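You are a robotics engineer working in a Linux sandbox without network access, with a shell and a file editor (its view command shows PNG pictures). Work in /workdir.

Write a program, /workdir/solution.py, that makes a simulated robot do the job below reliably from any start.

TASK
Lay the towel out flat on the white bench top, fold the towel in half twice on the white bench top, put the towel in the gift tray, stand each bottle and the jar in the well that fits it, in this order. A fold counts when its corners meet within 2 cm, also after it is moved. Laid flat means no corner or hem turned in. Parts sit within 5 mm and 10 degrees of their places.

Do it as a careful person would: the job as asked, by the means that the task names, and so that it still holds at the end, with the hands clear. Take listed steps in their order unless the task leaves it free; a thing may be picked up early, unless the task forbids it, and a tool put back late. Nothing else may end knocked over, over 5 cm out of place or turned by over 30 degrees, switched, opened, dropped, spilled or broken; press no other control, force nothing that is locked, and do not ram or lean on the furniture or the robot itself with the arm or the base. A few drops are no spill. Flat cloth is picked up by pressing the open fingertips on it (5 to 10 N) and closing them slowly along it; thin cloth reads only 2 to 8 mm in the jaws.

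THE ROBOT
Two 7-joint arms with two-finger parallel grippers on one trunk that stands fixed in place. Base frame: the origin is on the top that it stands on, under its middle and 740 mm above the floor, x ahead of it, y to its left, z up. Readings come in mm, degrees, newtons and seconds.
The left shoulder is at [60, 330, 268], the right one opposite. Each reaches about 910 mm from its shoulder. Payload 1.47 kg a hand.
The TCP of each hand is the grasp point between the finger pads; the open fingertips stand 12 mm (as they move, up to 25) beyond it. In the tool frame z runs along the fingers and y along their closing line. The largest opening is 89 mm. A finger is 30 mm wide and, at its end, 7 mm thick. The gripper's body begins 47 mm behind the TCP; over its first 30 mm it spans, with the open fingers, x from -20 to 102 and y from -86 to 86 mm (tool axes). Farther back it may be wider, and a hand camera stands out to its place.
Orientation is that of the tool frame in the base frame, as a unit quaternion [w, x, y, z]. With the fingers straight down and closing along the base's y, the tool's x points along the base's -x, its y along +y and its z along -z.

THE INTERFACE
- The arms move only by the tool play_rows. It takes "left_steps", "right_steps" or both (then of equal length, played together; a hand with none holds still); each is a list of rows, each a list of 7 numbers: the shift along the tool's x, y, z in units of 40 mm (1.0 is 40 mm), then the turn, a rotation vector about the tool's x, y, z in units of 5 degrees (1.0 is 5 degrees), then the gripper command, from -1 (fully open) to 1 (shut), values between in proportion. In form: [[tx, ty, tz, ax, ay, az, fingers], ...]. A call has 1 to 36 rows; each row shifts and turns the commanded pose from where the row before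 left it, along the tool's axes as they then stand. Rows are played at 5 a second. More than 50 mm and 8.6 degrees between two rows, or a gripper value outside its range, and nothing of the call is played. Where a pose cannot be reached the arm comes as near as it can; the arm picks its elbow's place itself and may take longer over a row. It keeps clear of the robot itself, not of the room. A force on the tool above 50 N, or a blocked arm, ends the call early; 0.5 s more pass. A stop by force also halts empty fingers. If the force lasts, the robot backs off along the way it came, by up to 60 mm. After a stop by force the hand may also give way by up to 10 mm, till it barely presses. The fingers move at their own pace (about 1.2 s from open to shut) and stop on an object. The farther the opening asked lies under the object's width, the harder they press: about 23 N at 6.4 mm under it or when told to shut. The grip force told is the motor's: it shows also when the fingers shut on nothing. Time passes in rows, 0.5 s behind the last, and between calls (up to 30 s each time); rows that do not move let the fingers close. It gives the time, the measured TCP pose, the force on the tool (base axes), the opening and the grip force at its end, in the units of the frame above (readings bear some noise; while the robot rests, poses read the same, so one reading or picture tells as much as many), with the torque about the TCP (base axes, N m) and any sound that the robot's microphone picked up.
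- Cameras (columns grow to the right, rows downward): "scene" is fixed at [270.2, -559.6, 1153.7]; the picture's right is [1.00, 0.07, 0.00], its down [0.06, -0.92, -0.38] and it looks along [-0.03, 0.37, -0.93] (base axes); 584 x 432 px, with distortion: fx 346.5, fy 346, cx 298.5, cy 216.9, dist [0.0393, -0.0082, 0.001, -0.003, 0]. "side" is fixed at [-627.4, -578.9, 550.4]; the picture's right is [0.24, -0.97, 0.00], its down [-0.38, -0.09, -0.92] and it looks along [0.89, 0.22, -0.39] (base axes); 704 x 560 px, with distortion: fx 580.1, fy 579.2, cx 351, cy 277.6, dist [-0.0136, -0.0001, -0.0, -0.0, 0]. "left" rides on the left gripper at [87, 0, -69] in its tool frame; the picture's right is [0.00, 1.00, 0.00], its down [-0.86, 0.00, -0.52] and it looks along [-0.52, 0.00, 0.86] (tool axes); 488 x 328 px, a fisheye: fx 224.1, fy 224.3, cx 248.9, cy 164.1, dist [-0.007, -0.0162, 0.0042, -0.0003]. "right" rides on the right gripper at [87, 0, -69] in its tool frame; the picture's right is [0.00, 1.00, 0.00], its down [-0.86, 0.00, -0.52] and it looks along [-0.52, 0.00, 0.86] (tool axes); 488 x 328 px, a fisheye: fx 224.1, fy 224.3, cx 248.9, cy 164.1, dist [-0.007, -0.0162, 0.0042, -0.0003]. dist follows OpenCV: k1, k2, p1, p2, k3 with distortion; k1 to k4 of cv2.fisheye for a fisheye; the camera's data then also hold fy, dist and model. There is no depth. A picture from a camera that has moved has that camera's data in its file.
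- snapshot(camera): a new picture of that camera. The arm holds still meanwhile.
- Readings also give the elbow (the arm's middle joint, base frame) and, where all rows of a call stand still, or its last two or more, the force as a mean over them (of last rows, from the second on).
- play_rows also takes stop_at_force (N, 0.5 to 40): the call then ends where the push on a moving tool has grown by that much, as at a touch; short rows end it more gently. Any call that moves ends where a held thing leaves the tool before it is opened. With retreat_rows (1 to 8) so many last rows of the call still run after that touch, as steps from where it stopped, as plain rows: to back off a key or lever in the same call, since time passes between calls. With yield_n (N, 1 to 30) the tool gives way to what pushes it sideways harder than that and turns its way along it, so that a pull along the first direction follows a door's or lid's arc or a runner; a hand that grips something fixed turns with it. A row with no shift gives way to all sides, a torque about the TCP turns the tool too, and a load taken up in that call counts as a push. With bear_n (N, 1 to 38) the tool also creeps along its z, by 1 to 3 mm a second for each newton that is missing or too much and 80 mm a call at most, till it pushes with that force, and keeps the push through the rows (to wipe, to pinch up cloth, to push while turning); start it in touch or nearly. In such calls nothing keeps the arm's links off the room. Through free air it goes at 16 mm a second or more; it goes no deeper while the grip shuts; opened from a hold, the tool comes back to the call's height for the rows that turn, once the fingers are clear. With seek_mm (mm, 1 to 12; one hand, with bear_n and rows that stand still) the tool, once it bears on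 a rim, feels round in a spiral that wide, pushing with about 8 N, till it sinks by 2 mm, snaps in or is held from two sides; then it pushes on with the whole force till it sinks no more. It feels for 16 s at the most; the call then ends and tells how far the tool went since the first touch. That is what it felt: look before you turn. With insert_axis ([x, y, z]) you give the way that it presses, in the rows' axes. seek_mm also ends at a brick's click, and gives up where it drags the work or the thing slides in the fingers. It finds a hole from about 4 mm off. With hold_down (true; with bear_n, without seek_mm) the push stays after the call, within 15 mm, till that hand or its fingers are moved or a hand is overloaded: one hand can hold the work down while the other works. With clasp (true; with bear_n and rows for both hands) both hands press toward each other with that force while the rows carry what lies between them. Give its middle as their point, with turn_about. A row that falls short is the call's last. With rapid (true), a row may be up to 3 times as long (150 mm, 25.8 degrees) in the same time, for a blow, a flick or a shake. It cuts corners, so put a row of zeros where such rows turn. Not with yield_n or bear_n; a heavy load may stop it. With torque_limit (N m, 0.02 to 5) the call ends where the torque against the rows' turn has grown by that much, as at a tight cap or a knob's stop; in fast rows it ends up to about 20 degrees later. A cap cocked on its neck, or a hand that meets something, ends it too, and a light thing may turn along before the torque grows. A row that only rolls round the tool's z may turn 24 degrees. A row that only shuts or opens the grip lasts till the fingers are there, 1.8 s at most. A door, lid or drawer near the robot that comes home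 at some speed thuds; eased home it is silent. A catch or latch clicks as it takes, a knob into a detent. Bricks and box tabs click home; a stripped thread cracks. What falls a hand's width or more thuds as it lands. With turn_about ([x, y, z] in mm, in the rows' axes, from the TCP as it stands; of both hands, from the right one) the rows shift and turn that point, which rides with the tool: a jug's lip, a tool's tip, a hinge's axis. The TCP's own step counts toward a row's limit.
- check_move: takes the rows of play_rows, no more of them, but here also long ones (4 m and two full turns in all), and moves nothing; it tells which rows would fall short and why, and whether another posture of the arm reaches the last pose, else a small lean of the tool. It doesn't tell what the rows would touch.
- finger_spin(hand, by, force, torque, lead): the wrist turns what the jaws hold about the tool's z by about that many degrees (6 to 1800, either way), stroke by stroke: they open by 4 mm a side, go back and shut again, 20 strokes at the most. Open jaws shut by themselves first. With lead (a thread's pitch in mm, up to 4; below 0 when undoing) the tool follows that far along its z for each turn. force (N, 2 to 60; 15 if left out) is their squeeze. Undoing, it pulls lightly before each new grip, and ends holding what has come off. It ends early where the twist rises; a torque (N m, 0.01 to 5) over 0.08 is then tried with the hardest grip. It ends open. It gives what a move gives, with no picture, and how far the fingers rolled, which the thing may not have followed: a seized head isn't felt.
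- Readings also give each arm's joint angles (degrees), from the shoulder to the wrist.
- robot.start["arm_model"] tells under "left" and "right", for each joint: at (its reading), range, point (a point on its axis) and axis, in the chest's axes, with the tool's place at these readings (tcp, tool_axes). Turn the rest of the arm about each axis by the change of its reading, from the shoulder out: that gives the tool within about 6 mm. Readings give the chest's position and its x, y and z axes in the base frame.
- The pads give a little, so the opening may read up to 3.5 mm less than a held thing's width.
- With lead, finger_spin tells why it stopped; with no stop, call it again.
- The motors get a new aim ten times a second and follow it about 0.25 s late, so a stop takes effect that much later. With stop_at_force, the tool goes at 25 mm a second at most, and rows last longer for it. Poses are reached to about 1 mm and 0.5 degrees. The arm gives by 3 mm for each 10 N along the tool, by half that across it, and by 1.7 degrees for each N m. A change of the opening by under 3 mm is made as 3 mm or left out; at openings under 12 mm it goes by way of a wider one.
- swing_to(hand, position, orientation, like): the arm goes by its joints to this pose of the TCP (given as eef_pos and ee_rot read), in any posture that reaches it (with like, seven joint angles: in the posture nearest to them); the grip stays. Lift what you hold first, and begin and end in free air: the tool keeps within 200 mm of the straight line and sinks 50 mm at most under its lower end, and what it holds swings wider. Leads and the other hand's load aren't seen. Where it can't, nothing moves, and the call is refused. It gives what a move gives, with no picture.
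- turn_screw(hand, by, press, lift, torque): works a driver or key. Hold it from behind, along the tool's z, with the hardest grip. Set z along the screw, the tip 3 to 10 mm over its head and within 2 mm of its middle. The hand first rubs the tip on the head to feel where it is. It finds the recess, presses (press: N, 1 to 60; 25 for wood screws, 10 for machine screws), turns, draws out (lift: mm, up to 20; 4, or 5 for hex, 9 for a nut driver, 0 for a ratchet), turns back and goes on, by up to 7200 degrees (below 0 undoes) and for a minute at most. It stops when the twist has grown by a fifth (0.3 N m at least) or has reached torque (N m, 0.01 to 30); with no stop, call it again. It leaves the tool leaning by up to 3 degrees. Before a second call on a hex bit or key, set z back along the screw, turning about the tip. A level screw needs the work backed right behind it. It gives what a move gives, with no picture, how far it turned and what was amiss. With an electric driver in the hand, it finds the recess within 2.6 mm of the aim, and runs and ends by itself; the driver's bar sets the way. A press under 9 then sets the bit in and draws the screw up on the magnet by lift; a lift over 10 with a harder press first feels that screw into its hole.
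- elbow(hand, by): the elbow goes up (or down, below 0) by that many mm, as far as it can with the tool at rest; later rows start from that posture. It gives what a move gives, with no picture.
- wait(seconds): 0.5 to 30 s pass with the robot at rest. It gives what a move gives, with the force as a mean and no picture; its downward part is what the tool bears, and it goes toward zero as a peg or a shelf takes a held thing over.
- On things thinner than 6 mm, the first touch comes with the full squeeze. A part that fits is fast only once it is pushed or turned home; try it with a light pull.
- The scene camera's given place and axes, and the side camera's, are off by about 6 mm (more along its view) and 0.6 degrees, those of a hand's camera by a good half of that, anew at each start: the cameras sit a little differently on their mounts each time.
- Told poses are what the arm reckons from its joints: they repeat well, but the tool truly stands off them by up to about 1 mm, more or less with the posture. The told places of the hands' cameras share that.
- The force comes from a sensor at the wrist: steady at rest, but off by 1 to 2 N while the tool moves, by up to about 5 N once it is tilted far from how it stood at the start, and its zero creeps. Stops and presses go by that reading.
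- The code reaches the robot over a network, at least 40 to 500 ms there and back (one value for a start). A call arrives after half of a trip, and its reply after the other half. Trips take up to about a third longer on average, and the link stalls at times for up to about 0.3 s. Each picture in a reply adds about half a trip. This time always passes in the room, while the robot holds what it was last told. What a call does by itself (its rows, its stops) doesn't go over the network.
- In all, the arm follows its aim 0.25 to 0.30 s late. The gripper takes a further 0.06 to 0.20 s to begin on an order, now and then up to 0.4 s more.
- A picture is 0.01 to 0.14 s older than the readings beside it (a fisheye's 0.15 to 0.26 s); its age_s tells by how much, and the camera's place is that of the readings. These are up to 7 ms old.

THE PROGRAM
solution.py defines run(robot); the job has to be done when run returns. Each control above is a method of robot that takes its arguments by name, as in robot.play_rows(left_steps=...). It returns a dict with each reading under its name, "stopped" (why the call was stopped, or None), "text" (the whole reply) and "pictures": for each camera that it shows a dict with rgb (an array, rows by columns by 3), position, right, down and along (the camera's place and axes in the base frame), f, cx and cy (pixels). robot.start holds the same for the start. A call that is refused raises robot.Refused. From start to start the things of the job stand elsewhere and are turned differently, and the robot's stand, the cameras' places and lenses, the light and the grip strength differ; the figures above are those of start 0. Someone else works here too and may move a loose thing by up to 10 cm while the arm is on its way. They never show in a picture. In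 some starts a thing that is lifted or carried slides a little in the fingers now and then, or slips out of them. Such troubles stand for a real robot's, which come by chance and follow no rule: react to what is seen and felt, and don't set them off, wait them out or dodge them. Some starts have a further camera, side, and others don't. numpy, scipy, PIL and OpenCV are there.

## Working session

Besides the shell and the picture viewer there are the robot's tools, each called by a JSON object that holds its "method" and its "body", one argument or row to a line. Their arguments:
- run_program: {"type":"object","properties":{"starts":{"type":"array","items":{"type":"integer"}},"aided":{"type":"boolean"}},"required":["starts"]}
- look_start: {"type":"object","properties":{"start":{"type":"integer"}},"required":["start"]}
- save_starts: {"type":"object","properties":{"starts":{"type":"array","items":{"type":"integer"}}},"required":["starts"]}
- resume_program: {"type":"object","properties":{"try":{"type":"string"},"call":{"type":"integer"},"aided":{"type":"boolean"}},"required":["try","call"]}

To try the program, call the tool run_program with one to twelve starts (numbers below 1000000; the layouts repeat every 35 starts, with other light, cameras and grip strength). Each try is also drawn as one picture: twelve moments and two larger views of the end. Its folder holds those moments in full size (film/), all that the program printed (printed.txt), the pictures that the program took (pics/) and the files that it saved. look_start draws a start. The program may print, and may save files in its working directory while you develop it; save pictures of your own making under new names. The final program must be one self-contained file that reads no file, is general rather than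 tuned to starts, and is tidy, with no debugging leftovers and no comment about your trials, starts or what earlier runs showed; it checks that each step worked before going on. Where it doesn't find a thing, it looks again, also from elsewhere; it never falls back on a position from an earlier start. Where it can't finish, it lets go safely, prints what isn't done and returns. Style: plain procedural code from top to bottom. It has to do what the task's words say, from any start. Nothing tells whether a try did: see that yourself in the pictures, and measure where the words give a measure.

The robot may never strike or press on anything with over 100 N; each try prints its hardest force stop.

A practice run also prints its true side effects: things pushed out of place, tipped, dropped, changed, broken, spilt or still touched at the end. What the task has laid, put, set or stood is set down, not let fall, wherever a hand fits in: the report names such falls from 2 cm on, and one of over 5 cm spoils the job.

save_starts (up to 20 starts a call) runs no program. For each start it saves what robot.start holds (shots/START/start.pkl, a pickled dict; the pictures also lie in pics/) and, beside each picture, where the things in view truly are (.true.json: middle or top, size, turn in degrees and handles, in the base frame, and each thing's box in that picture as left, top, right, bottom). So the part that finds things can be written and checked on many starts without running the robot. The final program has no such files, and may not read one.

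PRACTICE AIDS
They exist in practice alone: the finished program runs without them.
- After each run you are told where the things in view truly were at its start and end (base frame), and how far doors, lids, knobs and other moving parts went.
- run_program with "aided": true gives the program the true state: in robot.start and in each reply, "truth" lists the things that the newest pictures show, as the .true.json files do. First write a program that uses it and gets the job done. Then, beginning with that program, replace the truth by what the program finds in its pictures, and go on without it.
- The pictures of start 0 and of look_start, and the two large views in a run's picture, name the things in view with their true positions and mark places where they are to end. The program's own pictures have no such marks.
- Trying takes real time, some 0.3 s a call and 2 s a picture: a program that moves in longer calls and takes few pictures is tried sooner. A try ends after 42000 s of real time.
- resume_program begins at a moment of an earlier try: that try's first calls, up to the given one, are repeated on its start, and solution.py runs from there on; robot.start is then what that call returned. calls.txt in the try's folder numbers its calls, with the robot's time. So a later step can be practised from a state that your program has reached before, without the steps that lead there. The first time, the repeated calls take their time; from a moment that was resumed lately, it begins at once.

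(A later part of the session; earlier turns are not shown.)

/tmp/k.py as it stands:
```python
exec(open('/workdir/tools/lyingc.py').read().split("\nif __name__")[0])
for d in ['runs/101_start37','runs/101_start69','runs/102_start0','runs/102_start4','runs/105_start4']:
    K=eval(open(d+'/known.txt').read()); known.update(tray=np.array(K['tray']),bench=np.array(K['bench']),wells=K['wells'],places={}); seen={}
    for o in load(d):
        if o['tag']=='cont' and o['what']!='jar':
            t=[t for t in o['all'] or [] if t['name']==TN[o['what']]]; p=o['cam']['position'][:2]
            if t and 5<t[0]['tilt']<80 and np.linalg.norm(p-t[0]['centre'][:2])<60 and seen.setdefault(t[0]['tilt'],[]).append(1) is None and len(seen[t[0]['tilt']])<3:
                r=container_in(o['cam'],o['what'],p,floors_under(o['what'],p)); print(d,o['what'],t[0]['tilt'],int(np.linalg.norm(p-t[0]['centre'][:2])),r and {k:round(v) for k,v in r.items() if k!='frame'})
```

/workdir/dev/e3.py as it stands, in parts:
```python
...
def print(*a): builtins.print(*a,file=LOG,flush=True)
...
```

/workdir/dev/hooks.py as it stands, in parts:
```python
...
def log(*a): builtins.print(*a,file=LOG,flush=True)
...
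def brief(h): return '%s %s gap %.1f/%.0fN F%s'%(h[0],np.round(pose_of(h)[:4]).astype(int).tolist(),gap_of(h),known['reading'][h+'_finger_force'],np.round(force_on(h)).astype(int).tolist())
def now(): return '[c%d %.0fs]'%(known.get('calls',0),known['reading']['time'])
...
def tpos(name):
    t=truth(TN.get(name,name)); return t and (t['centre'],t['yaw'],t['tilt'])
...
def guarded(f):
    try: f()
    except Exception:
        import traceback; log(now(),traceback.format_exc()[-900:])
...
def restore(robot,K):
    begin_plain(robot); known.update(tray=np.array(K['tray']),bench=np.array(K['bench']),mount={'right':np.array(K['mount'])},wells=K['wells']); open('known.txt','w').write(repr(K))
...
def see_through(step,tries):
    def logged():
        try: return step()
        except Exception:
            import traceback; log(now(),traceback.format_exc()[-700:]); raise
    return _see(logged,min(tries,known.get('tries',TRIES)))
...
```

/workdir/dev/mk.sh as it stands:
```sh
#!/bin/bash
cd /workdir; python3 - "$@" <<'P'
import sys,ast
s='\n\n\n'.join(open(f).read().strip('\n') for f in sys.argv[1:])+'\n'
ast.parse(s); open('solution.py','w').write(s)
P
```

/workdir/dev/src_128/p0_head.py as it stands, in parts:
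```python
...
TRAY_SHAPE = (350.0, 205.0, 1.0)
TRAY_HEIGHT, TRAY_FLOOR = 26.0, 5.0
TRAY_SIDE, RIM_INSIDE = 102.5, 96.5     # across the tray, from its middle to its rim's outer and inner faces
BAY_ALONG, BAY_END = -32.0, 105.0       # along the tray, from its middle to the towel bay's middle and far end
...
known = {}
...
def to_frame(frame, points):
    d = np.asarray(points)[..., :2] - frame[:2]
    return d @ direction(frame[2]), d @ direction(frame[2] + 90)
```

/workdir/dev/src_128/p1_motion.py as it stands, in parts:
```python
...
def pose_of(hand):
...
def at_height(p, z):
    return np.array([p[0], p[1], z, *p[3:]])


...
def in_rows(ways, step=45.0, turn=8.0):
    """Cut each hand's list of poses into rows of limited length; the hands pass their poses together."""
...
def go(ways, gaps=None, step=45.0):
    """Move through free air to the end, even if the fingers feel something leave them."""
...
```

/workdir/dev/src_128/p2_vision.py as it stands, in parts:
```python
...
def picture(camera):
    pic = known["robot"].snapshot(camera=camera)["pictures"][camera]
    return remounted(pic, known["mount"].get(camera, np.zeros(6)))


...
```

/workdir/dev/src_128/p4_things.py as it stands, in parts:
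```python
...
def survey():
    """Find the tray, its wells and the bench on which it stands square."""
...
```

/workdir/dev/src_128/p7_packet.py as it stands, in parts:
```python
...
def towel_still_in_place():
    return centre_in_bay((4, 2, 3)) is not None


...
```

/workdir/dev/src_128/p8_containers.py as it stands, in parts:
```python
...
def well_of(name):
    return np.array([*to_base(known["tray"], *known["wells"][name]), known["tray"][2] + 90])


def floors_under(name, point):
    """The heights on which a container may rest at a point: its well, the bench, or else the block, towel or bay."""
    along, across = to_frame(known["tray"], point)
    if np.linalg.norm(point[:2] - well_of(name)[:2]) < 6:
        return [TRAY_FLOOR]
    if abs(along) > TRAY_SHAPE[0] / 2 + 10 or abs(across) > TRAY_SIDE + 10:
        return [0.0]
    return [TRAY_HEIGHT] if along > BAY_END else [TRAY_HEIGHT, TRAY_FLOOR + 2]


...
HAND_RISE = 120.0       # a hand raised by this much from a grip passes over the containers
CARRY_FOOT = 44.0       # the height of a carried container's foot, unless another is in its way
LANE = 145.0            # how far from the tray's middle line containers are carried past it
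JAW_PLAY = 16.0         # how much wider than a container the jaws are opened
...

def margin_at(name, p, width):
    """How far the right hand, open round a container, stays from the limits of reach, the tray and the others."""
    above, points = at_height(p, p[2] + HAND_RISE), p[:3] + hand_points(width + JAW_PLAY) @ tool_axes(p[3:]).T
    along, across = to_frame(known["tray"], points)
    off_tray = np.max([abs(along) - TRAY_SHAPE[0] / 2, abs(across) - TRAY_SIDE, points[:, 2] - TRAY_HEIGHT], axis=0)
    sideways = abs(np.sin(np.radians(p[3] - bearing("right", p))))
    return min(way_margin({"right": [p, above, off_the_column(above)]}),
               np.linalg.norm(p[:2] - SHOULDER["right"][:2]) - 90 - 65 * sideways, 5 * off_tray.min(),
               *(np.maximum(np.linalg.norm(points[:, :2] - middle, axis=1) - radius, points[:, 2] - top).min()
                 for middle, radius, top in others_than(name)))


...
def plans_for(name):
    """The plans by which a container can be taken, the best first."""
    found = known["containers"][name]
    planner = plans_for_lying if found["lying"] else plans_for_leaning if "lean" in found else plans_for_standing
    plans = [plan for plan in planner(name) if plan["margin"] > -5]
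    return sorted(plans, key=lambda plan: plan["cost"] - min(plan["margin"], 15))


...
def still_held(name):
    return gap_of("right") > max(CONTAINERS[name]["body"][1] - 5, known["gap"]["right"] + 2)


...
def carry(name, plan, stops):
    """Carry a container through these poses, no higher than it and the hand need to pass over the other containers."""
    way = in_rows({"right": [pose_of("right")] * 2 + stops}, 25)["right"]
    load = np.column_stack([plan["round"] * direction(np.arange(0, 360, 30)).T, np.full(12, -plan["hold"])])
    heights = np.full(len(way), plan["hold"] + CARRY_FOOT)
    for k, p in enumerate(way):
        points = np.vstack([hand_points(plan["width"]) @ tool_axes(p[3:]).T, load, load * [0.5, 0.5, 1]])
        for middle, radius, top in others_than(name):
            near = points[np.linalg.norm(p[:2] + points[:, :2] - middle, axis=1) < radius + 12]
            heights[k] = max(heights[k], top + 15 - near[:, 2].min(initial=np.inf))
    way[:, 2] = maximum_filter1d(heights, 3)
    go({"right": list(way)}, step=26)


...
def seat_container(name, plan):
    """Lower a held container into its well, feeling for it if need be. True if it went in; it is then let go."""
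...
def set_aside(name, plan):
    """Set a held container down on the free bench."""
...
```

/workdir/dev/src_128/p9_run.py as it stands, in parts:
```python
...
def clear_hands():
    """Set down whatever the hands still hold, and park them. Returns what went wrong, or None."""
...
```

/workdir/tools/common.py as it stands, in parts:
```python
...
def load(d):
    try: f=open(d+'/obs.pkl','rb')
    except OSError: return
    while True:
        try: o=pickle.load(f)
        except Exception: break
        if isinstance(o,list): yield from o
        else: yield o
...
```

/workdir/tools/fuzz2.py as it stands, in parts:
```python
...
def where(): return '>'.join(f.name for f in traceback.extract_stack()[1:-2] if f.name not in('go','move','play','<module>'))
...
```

View /workdir/view/a.png

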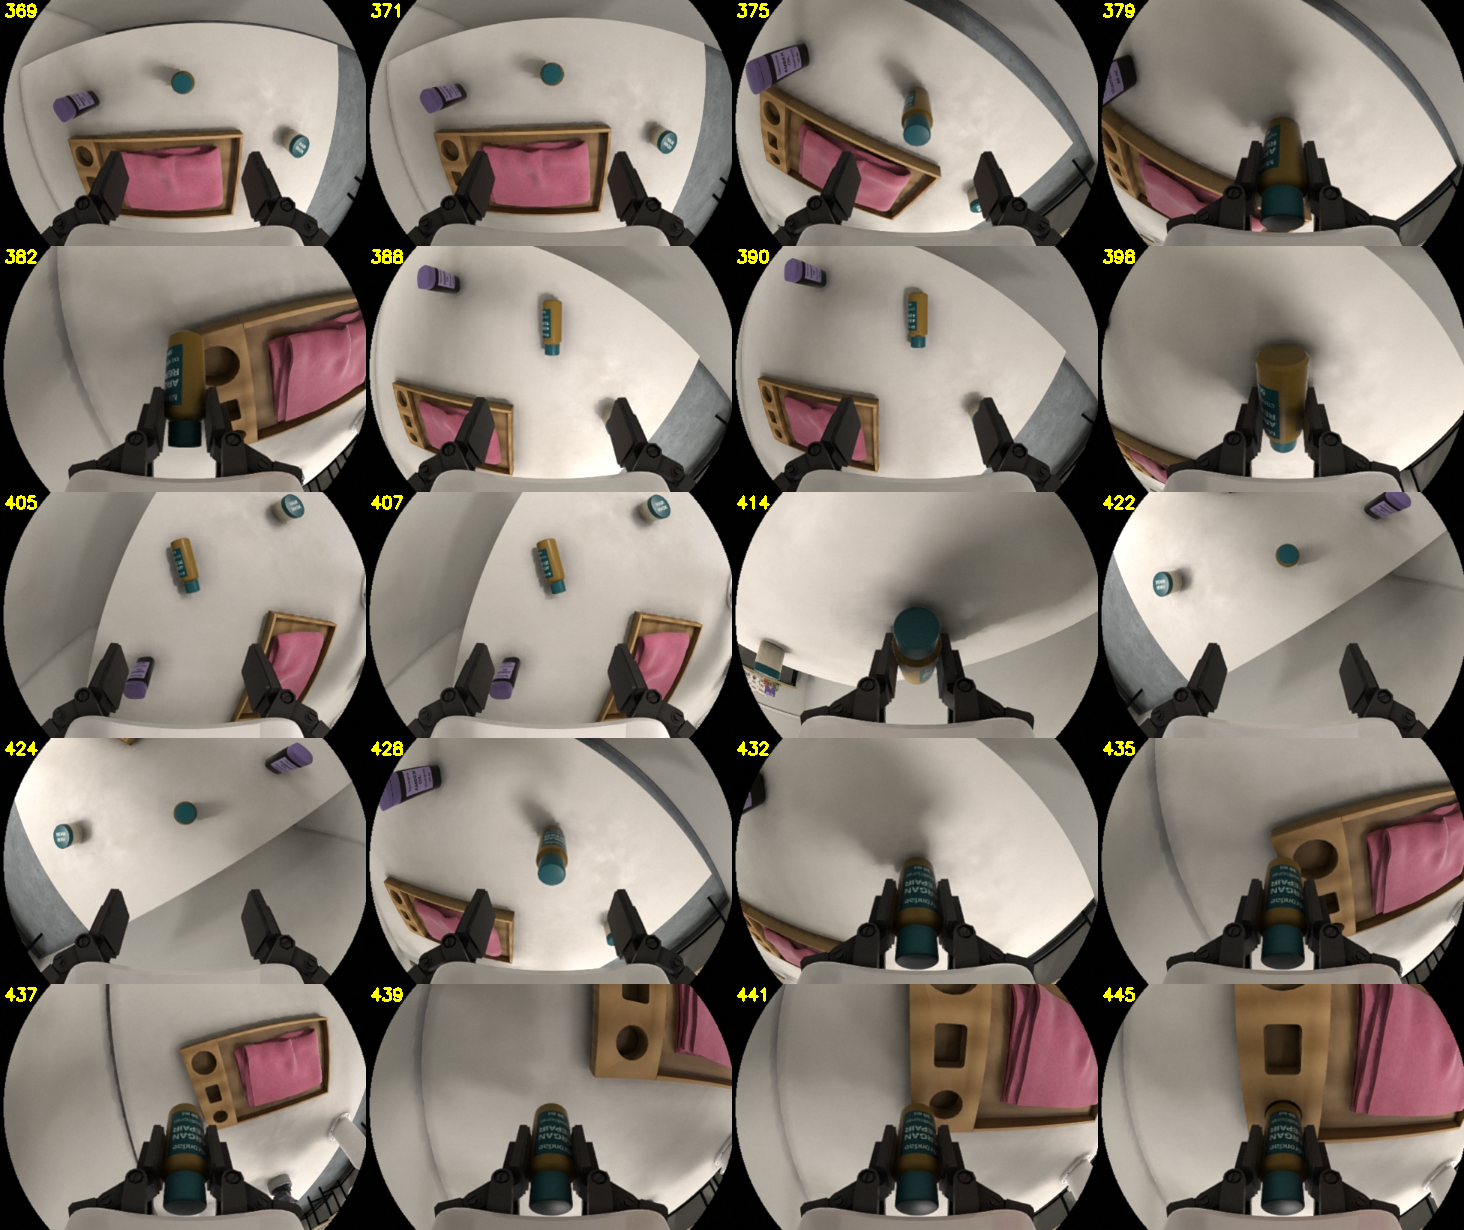

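```bash
cd /workdir
python3 - <<'P'
import glob,re
S=[]
for f in sorted(glob.glob('runs/*/log.txt')):
    base=None; prev=None
    for l in open(f):
        m=re.search(r'capd (.*) (-?[\d.]+)$',l)
        if m:
            v=float(m.group(2)); prev=v
            if base is not None and v-base>2.5: S.append((m.group(1)[:4],round(v-base),f.split('/')[1][:3]))
        if '] take ' in l: base=prev
        if '] seat ' in l or 'ASIDE' in l: base=None
print(S)
P
cat tools/summ.py | head -30; ls -t tools | head -5; cat tools/last.sh; sed -n 1,25p tools/common.py
```

```text
[('sham', 22, '103'), ('sham', 3, '103'), ('cond', 4, '104'), ('cond', 4, '104'), ('jar', 28, '104'), ('jar', 28, '105'), ('sham', 5, '106'), ('jar', 28, '106'), ('sham', 28, '106'), ('sham', 30, '106'), ('sham', 22, '106'), ('jar', 34, '107'), ('jar', 32, '107'), ('jar', 26, '107'), ('cond', 4, '107'), ('cond', 6, '107'), ('sham', 36, '107'), ('jar', 31, '108'), ('jar', 30, '109'), ('jar', 4, '115'), ('jar', 4, '115'), ('sham', 36, '115'), ('jar', 5, '121'), ('jar', 6, '121'), ('jar', 10, '121'), ('cond', 38, '121'), ('jar', 29, '127'), ('cond', 38, '127'), ('sham', 5, '127'), ('sham', 4, '127')]
import pickle, json, glob, os, numpy as np
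from PIL import Image
ims=[]
for s in range(35):
    d=pickle.load(open(f'shots/{s}/start.pkl','rb'))
    T={}
    for f in glob.glob(f'shots/{s}/pics/*.true.json'):
        for t in json.load(open(f))['things']:
            T[t['name']]=t
    print('---',s, list(d['pictures']), d['left_eef_pos'], d['right_eef_pos'], d['chest position'], d['pictures']['scene']['position'], d['pictures']['scene']['rgb'].shape)
    for n,t in T.items():
        print('   ',n,{k:v for k,v in t.items() if k not in('name','box','corners','foot_top_z')})
    ims.append(d['pictures']['scene']['rgb'])
for k in range(3):
    sub=ims[k*12:(k+1)*12]
    W=Image.new('RGB',(4*500,3*370))
    for i,im in enumerate(sub):
        W.paste(Image.fromarray(im).resize((500,370)),((i%4)*500,(i//4)*370))
    W.save(f'view/scenes{k}.png')
feas3.py
fuzz2.py
bow.py
ikfit.py
fore3.py
#!/bin/bash
# last.sh [cols size R]: log and pictures of the newest run (or $D)
cd /workdir; d=${D:-$(ls -td runs/* | head -1)}; grep -vE "\] (look|well|seat|take) (jar|shampoo|cond)" $d/log.txt | cut -c1-${W:-200} | sed 's/np.float64//g'; grep -E "None" $d/log.txt | grep -E "(jar|shampoo|cond)" | cut -c1-150; echo min wall $(grep -o "wall \[.*\]" $d/joints.txt | tr -d 'wal[],' | awk 'BEGIN{a=999;b=999}{if($1<a)a=$1;if($2<b)b=$2}END{print a,b}'); FLOW=1 R=${3:-260} python3 tools/obsview.py view/a.png ${1:-6} ${2:-230} top,corner $d
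import pickle,glob,sys,ast,numpy as np
exec('\n'.join(open(f).read() for f in sorted(glob.glob('/workdir/src/p*.py'))))
np.set_printoptions(suppress=True,precision=1,linewidth=200)
def load(d):
    try: f=open(d+'/obs.pkl','rb')
    except OSError: return
    while True:
        try: o=pickle.load(f)
        except Exception: break
        if isinstance(o,list): yield from o
        else: yield o
def sheet(ims,cols,out='view/a.png'):
    h,w=ims[0].shape[:2]; S=np.zeros((h*((len(ims)+cols-1)//cols),w*cols,3),np.uint8)
    for k,im in enumerate(ims): S[h*(k//cols):h*(k//cols+1),w*(k%cols):w*(k%cols+1)]=im
    cv2.imwrite(out,S[...,::-1])
```

```bash
cd /workdir && cat dev/res.sh; cat dev/conly.py; cat runs/127_start419/known.txt; echo; python3 -c "
import json
for n in (379,382): print(json.load(open('runs/128_start489/pics/%d_right.json'%n))['position'])"
cat > dev/e45.py <<'E'
def run(robot):
    def body():
        K=eval(open('/workdir/runs/127_start419/known.txt').read()) if False else KNOWN
        restore(robot,K); known['arms']=ARMS; known['mount']={}; known['gap']['right']=25.0
        def st(tag):
            picture('right'); t=tpos('conditioner bottle'); p=pose_of('right')
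            log(now(),tag,brief('right'),t,'under TCP %.0f'%(p[2]-t[0][2]) if t else None,tpos('gift tray'))
        p=pose_of('right'); goal=np.array([593.,-64.,150.,-45.,0,0])
        way=in_rows({'right':[p,at_height(p,150),goal]},25)['right']
        go({'right':list(way)},step=26); st('end')
        for k in range(3):
            go({'right':[at_height(p,150) if k%2==0 else goal]},step=26); st('leg')
    guarded(body)
E
( echo "KNOWN=$(cat runs/127_start419/known.txt)"; echo "ARMS=$(cat dev/arms.txt)" ) > /tmp/k.py; head -c 300 dev/arms.txt; dev/mk.sh src/p*.py dev/hooks.py /tmp/k.py dev/e45.py
```

```text
#!/bin/bash
# res.sh rundir 'python statements' [extra dev files]
cd /workdir; r=$1; s=$2; shift 2
{ echo "def job():"; echo "$s" | sed 's/^/    /'; echo "def run(robot):"; echo "    known['arms']=$(cat dev/arms.txt)"; echo "    restore(robot,$(cat runs/$r/known.txt)); guarded(job)"; } > /tmp/var.py
dev/mk.sh src/p*.py dev/hooks.py dev/f0.py "$@" /tmp/var.py
def pack_towel(): return True
TRIES=2
{'tray': [537.7074372011575, -310.7203413514793, 45.26546467102443], 'bench': [260.92313719064055, -92.79730156979826, 45.26546467102443], 'mount': [-5.100950806370142, -1.8016717948962424, 6.07564291922318, -0.9709567598086133, 0.32528518976143617, -0.17968166760667756], 'wells': {'conditioner bottle': [140.0350203677913, 65.20848419100736], 'jar': [140.00185104507005, -64.5709165415016], 'shampoo bottle': [140.16226189291788, 5.3614906856806055]}}
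[706.2, -526.0, 124.4]
[658.8, -130.9, 169.3]
{'left': {'at': [38.79, 11.91, 2.34, 79.81, -0.38, 88.33, -138.74], 'range': [[-175.0, 175.0], [-116.0, 118.0], [-175.0, 175.0], [-3.0, 181.0], [-175.0, 175.0], [-95.0, 178.0], [-175.0, 175.0]], 'point': [[60.0, 330.0, 0.0], [60.0, 330.0, 0.0], [107.1, 292.1, 286.7], [145.8, 258.3, 275.9], [405.9, 3
```

{"method": "resume_program", "body": {
  "try": "128_start489",
  "call": 333,
  "aided": true
}}

```text
start 489: the program ran to its end; ended at 804 s after 8 calls; force stops 0; side effects: gt conditioner is still touched; picture: runs/129_start489/film.png
truly, at the start (base frame, mm): towel middle [137.0, 114.0, 20.0], its own corners [[198.0, 91.0, 3.0], [144.0, 203.0, 4.0], [-9.0, 67.0, 3.0], [240.0, 44.0, 23.0]], 27% lying open; white bench top top [262.0, -92.0, 0.0], turned -45.0 degrees; tray top [515.0, -334.0, 5.0], turned -45.0 degrees; round conditioner bottle middle [623.0, -504.0, 44.0], turned 139.0 degrees; small shampoo bottle middle [737.0, -365.0, 51.0], turned -10.0 degrees; small mask jar middle [381.0, -573.0, 23.0], turned -168.0 degrees; gift tray middle [537.0, -311.0, 13.0], turned -45.0 degrees
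truly, at the end (base frame, mm): towel middle [515.0, -336.0, 17.0], its own corners [[544.0, -218.0, 23.0], [536.0, -227.0, 26.0], [538.0, -214.0, 8.0], [540.0, -215.0, 14.0]], 27% lying open; white bench top top [262.0, -92.0, 0.0], turned -45.0 degrees; tray top [516.0, -336.0, 5.0], turned -45.0 degrees; round conditioner bottle middle [622.0, -505.0, 117.0], turned 138.0 degrees; small shampoo bottle middle [737.0, -365.0, 51.0], turned -10.0 degrees; small mask jar middle [381.0, -573.0, 23.0], turned -168.0 degrees; gift tray middle [539.0, -313.0, 13.0], turned -45.0 degrees
```

```bash
cd /workdir; dev/mk.sh src/p*.py; cat runs/129_start489/log.txt | cut -c1-220
```

```text
[c2 792s] end r [593, -65, 150, -45] gap 30.7/14N F[0, 0, -1] ([594.0, -66.0, 118.0], 108.0, 0) under TCP 32 ([539.0, -313.0, 13.0], -45.0, 0)
[c4 796s] leg r [623, -503, 150, -15] gap 30.7/13N F[0, 0, -1] ([624.0, -504.0, 118.0], 138.0, 0) under TCP 32 ([539.0, -313.0, 13.0], -45.0, 0)
[c6 800s] leg r [592, -64, 148, -45] gap 30.7/13N F[0, 0, 0] ([593.0, -66.0, 115.0], 108.0, 0) under TCP 33 ([539.0, -313.0, 13.0], -45.0, 0)
[c8 804s] leg r [621, -504, 150, -15] gap 30.7/12N F[0, 0, 0] ([622.0, -504.0, 117.0], 138.0, 0) under TCP 33 ([539.0, -313.0, 13.0], -45.0, 0)
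```

```bash
cd /workdir && python3 - <<'P'
f='src/p8_containers.py'; s=open(f).read()
def sub(a,b):
    global s
    assert s.count(a)==1,a
    s=s.replace(a,b)
sub('''CARRY_FOOT = 44.0       # the height of a carried container's foot, unless another is in its way
''','''CARRY_FOOT = 44.0       # the height of a carried container's foot over the free bench
HEADROOM = 27.0         # how far it stays above what is in its way, as it may slide down in the fingers
''')
sub('''def margin_at(name, p, width):''','''def off_the_tray(points):
    along, across = to_frame(known["tray"], points)
    return np.maximum(abs(along) - TRAY_SHAPE[0] / 2, abs(across) - TRAY_SIDE)


def margin_at(name, p, width):''')
sub('''    along, across = to_frame(known["tray"], points)
    off_tray = np.max([abs(along) - TRAY_SHAPE[0] / 2, abs(across) - TRAY_SIDE, points[:, 2] - TRAY_HEIGHT], axis=0)
''','''    off_tray = np.maximum(off_the_tray(points), points[:, 2] - TRAY_HEIGHT)
''')
sub('''    """Carry a container through these poses, no higher than it and the hand need to pass over the other containers."""''',
'''    """Carry a container through these poses, no higher than is needed to pass over the tray, towel and the others."""''')
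sub('''    heights = np.full(len(way), plan["hold"] + CARRY_FOOT)
''','''    over_tray = TRAY_HEIGHT + HEADROOM + 18 * (to_frame(known["tray"], way)[0] < BAY_END + plan["round"])
    heights = plan["hold"] + np.where(off_the_tray(way) < plan["round"] + 6, over_tray, CARRY_FOOT)
''')
sub('top + 15 - near[:, 2]','top + HEADROOM - near[:, 2]')
sub('''    along, across = to_frame(known["tray"], point)
    if np.linalg.norm(point[:2] - well_of(name)[:2]) < 6:
        return [TRAY_FLOOR]
    if abs(along) > TRAY_SHAPE[0] / 2 + 10 or abs(across) > TRAY_SIDE + 10:
        return [0.0]
    return [TRAY_HEIGHT] if along > BAY_END else [TRAY_HEIGHT, TRAY_FLOOR + 2]
''','''    if np.linalg.norm(point[:2] - well_of(name)[:2]) < 6:
        return [TRAY_FLOOR]
    if off_the_tray(point) > 10:
        return [0.0]
    return [TRAY_HEIGHT] if to_frame(known["tray"], point)[0] > BAY_END else [TRAY_HEIGHT, TRAY_FLOOR + 2]
''')
# keep the helper above its first use
helper='''def off_the_tray(points):
    along, across = to_frame(known["tray"], points)
    return np.maximum(abs(along) - TRAY_SHAPE[0] / 2, abs(across) - TRAY_SIDE)


'''
sub(helper,''); sub('def floors_under(',helper+'def floors_under(')
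open(f,'w').write(s)
P
diff src/p8_containers.py dev/src_128/p8_containers.py | grep '^<'; awk 'length>120' src/*.py
cat > dev/e46.py <<'E'
def run(robot):
    def body():
        restore(robot,KNOWN); known['arms']=ARMS; known['mount']={}; known['gap']['right']=25.0
        n='conditioner bottle'
        known['containers']={n:dict(frame=np.array([623.,-504,0]),floor=0.,lying=0),'jar':dict(frame=np.array([381.,-573,0]),floor=0.,lying=0),'shampoo bottle':dict(frame=np.array([737.,-365,-9]),floor=0.,lying=0)}
        plan={**plans_for(n)[0],'ahead':0.,'cap':-13.5}
        if not seat_container(n,plan) and still_held(n):
            log('tray',tpos('gift tray')); set_aside(n,{**plan,'hold':plan['hold']+30})
        go({"right": [at_height(pose_of("right"), 190)]}, step=25)
        survey(); log(see_through(stand_containers,2)); towel_still_in_place(); clear_hands()
    guarded(body)
E
dev/mk.sh src/p*.py dev/hooks.py /tmp/k.py dev/e46.py
```

```text
< def off_the_tray(points):
<     along, across = to_frame(known["tray"], points)
<     return np.maximum(abs(along) - TRAY_SHAPE[0] / 2, abs(across) - TRAY_SIDE)
< 
< 
<     if off_the_tray(point) > 10:
<     return [TRAY_HEIGHT] if to_frame(known["tray"], point)[0] > BAY_END else [TRAY_HEIGHT, TRAY_FLOOR + 2]
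< CARRY_FOOT = 44.0       # the height of a carried container's foot over the free bench
< HEADROOM = 27.0         # how far it stays above what is in its way, as it may slide down in the fingers
<     off_tray = np.maximum(off_the_tray(points), points[:, 2] - TRAY_HEIGHT)
<     """Carry a container through these poses, no higher than is needed to pass over the tray, towel and the others."""
<     over_tray = TRAY_HEIGHT + HEADROOM + 18 * (to_frame(known["tray"], way)[0] < BAY_END + plan["round"])
<     heights = plan["hold"] + np.where(off_the_tray(way) < plan["round"] + 6, over_tray, CARRY_FOOT)
<             heights[k] = max(heights[k], top + HEADROOM - near[:, 2].min(initial=np.inf))
```

{"method": "resume_program", "body": {
  "try": "128_start489",
  "call": 333,
  "aided": true
}}

```text
start 489: the program ran to its end; ended at 1041 s after 165 calls; force stops 0; side effects: none; picture: runs/130_start489/film.png
truly, at the start (base frame, mm): towel middle [137.0, 114.0, 20.0], its own corners [[198.0, 91.0, 3.0], [144.0, 203.0, 4.0], [-9.0, 67.0, 3.0], [240.0, 44.0, 23.0]], 27% lying open; white bench top top [262.0, -92.0, 0.0], turned -45.0 degrees; tray top [515.0, -334.0, 5.0], turned -45.0 degrees; round conditioner bottle middle [623.0, -504.0, 44.0], turned 139.0 degrees; small shampoo bottle middle [737.0, -365.0, 51.0], turned -10.0 degrees; small mask jar middle [381.0, -573.0, 23.0], turned -168.0 degrees; gift tray middle [537.0, -311.0, 13.0], turned -45.0 degrees
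truly, at the end (base frame, mm): towel middle [515.0, -336.0, 17.0], its own corners [[544.0, -218.0, 23.0], [536.0, -227.0, 26.0], [538.0, -214.0, 8.0], [540.0, -215.0, 14.0]], 27% lying open; white bench top top [262.0, -92.0, 0.0], turned -45.0 degrees; tray top [516.0, -336.0, 5.0], turned -45.0 degrees; round conditioner bottle middle [592.0, -169.0, 49.0], turned 109.0 degrees; small shampoo bottle middle [633.0, -210.0, 56.0], turned -45.0 degrees; small mask jar middle [683.0, -259.0, 28.0], turned -150.0 degrees
```

```bash
cd /workdir; dev/mk.sh src/p*.py; sed 's/np.float64//g; s/, /,/g' runs/130_start489/log.txt | grep -v "\] tray" | cut -c1-170
```

```text
[c2 792s] capd conditioner bottle 10.0
[c2 792s] well conditioner bottle False [589.9,-165.3,135.3] ([598.0,-67.0,77.0],108.0,0)
[c2 792s] seat conditioner bottle False r [596,-66,110,-45] gap 30.7/14N F[0,0,-1]
tray ([539.0,-313.0,13.0],-45.0,0)
[c5 803s] ASIDE conditioner bottle [598.7,-512.0,56.0,-18.7,0.0,0.0] ([599.0,-513.0,44.0],134.0,0)
[c21 827s] mount [2.72,0.82,-1.97,-0.39,-0.27,-0.66] [[590.8,-168.2],[682.4,-259.6],[633.2,-210.3]]
[c27 833s] look shampoo bottle ([736.6,-365.1,-9.1],0.0,0,0.0) ([737.0,-365.0,51.0],-10.0,0)
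[c31 839s] look jar ([380.8,-572.9,-0.1],0.0,0,0.0) ([381.0,-573.0,23.0],-168.0,0)
[c33 841s] look conditioner bottle ([598.2,-512.8,0.0],0.0,0,0.0) ([599.0,-513.0,44.0],134.0,0)
[c35 843s] look conditioner bottle ([598.3,-512.3,0.0],0.0,0,0.0) ([599.0,-513.0,44.0],134.0,0)
[c43 856s] capd conditioner bottle -13.5
[c44 857s] take conditioner bottle ([598.3,-512.3,56.0,-15.0,0.0,0.0],32.0,180,'m',50.0,'ahead',-0.4) r [599,-511,77,-15] gap 31.4/6N F[0,0,0]
   STOP [c45 857s] stopped in row 3 (right hand): the held thing left the tool; the commanded pose is now the measured one
[c47 863s] well conditioner bottle False [590.1,-168.0,135.1] ([601.0,-494.0,44.0],139.0,0)
[c47 863s] seat conditioner bottle False r [596,-68,110,-45] gap 25.1/0N F[0,0,0]
[c50 867s] look conditioner bottle ([600.1,-494.1,0.0],0.0,0,0.0) ([601.0,-494.0,44.0],139.0,0)
[c52 870s] look conditioner bottle ([600.2,-494.3,0.0],0.0,0,0.0) ([601.0,-494.0,44.0],139.0,0)
[c60 881s] capd conditioner bottle -14.0
[c61 882s] take conditioner bottle ([600.2,-494.3,56.0,-15.0,0.0,0.0],32.0,180,'m',50.0,'ahead',-0.5) r [600,-494,76,-15] gap 30.7/14N F[0,0,0]
[c63 887s] capd conditioner bottle -14.5
[c63 887s] well conditioner bottle True [590.1,-168.0,135.1] ([597.0,-68.0,94.0],109.0,0)
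[c65 890s] capd conditioner bottle -14.0
[c68 896s] seat conditioner bottle True r [591,-168,61,-45] gap 46.5/0N F[0,0,0]
[c73 902s] look conditioner bottle ([591.5,-168.6,-0.1],5.0,0,0.0) ([592.0,-169.0,49.0],109.0,0)
[c75 907s] look jar ([380.5,-572.9,-0.0],0.0,0,0.0) ([381.0,-573.0,23.0],-168.0,0)
[c83 917s] capd jar 13.5
[c84 918s] take jar ([380.5,-572.9,49.0,-30.0,0.0,0.0],46.0,210,'m',15.0,'ahead',-0.3) r [380,-573,69,-30] gap 45.9/18N F[0,0,-1]
   STOP [c85 918s] stopped in row 7 (right hand): the held thing left the tool; the commanded pose is now the measured one
[c87 924s] well jar False [682.4,-259.3,135.1] ([438.0,-572.0,23.0],-164.0,0)
[c87 924s] seat jar False r [635,-179,170,-15] gap 39.3/0N F[0,0,0]
[c94 933s] look jar ([438.7,-572.3,0.1],0.0,0,0.0) ([438.0,-572.0,23.0],-164.0,0)
[c96 935s] look jar ([437.9,-571.5,0.1],0.0,0,0.0) ([438.0,-572.0,23.0],-164.0,0)
[c104 944s] capd jar 14.5
[c105 945s] take jar ([437.9,-571.5,49.0,-29.9,0.0,0.0],46.0,210,'m',15.0,'ahead',0.2) r [438,-571,69,-30] gap 45.5/18N F[0,0,0]
[c107 951s] capd jar 14.5
[c107 951s] well jar True [682.4,-259.3,135.1] ([636.0,-181.0,145.0],-150.0,1)
[c109 954s] capd jar 21.0
[c109 954s] seat jar False r [696,-244,102,-15] gap 45.5/18N F[0,0,0]
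[c112 964s] ASIDE jar [600.9,-513.6,49.0,-18.7,0.0,0.0] ([602.0,-514.0,23.0],-154.0,0)
[c115 967s] look jar ([602.3,-513.5,-0.1],0.0,0,0.0) ([602.0,-514.0,23.0],-154.0,0)
[c117 969s] look jar ([602.7,-514.1,-0.1],0.0,0,0.0) ([602.0,-514.0,23.0],-154.0,0)
[c125 978s] capd jar 13.5
[c126 979s] take jar ([602.7,-514.1,49.0,-15.1,0.0,0.0],46.0,210,'m',15.0,'ahead',0.0) r [602,-514,69,-15] gap 45.9/17N F[0,0,-1]
[c128 983s] capd jar 13.0
[c128 983s] well jar True [682.4,-259.3,135.1] ([633.0,-179.0,144.0],-153.0,0)
[c130 986s] capd jar 14.0
[c133 993s] seat jar True r [683,-259,55,-14] gap 61.7/0N F[0,0,0]
[c138 1001s] look jar ([683.0,-259.0,-0.0],5.0,0,0.0) ([683.0,-259.0,28.0],-150.0,0)
[c140 1004s] look shampoo bottle ([736.7,-364.4,-9.2],0.0,0,0.0) ([737.0,-365.0,51.0],-10.0,0)
[c148 1015s] capd shampoo bottle -6.5
[c149 1016s] take shampoo bottle ([736.7,-364.4,74.0,-9.2,0.0,0.0],26.0,180,'m',19.2,'ahead',0.2) r [736,-364,94,-10] gap 25.1/17N F[0,0,-1]
[c151 1020s] capd shampoo bottle -6.5
[c151 1020s] well shampoo bottle True [632.8,-209.7,135.2] ([640.0,-113.0,104.0],-44.0,0)
[c153 1023s] capd shampoo bottle -6.5
[c156 1029s] seat shampoo bottle True r [633,-210,79,-45] gap 40.9/0N F[0,0,0]
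[c161 1035s] look shampoo bottle ([632.9,-210.4,135.4],5.0,0,0.0) ([633.0,-210.0,56.0],-45.0,0)
None
[c163 1037s] packet True [-33.8,-1.4] [145.2,217.7] fill 0.91 45.9 true [-33.5,0.4] 13
[c165 1041s] clear_hands
```

```bash
cd /workdir && dev/mk.sh src/p*.py dev/hooks.py dev/conly.py
```

```text
(no output)
```

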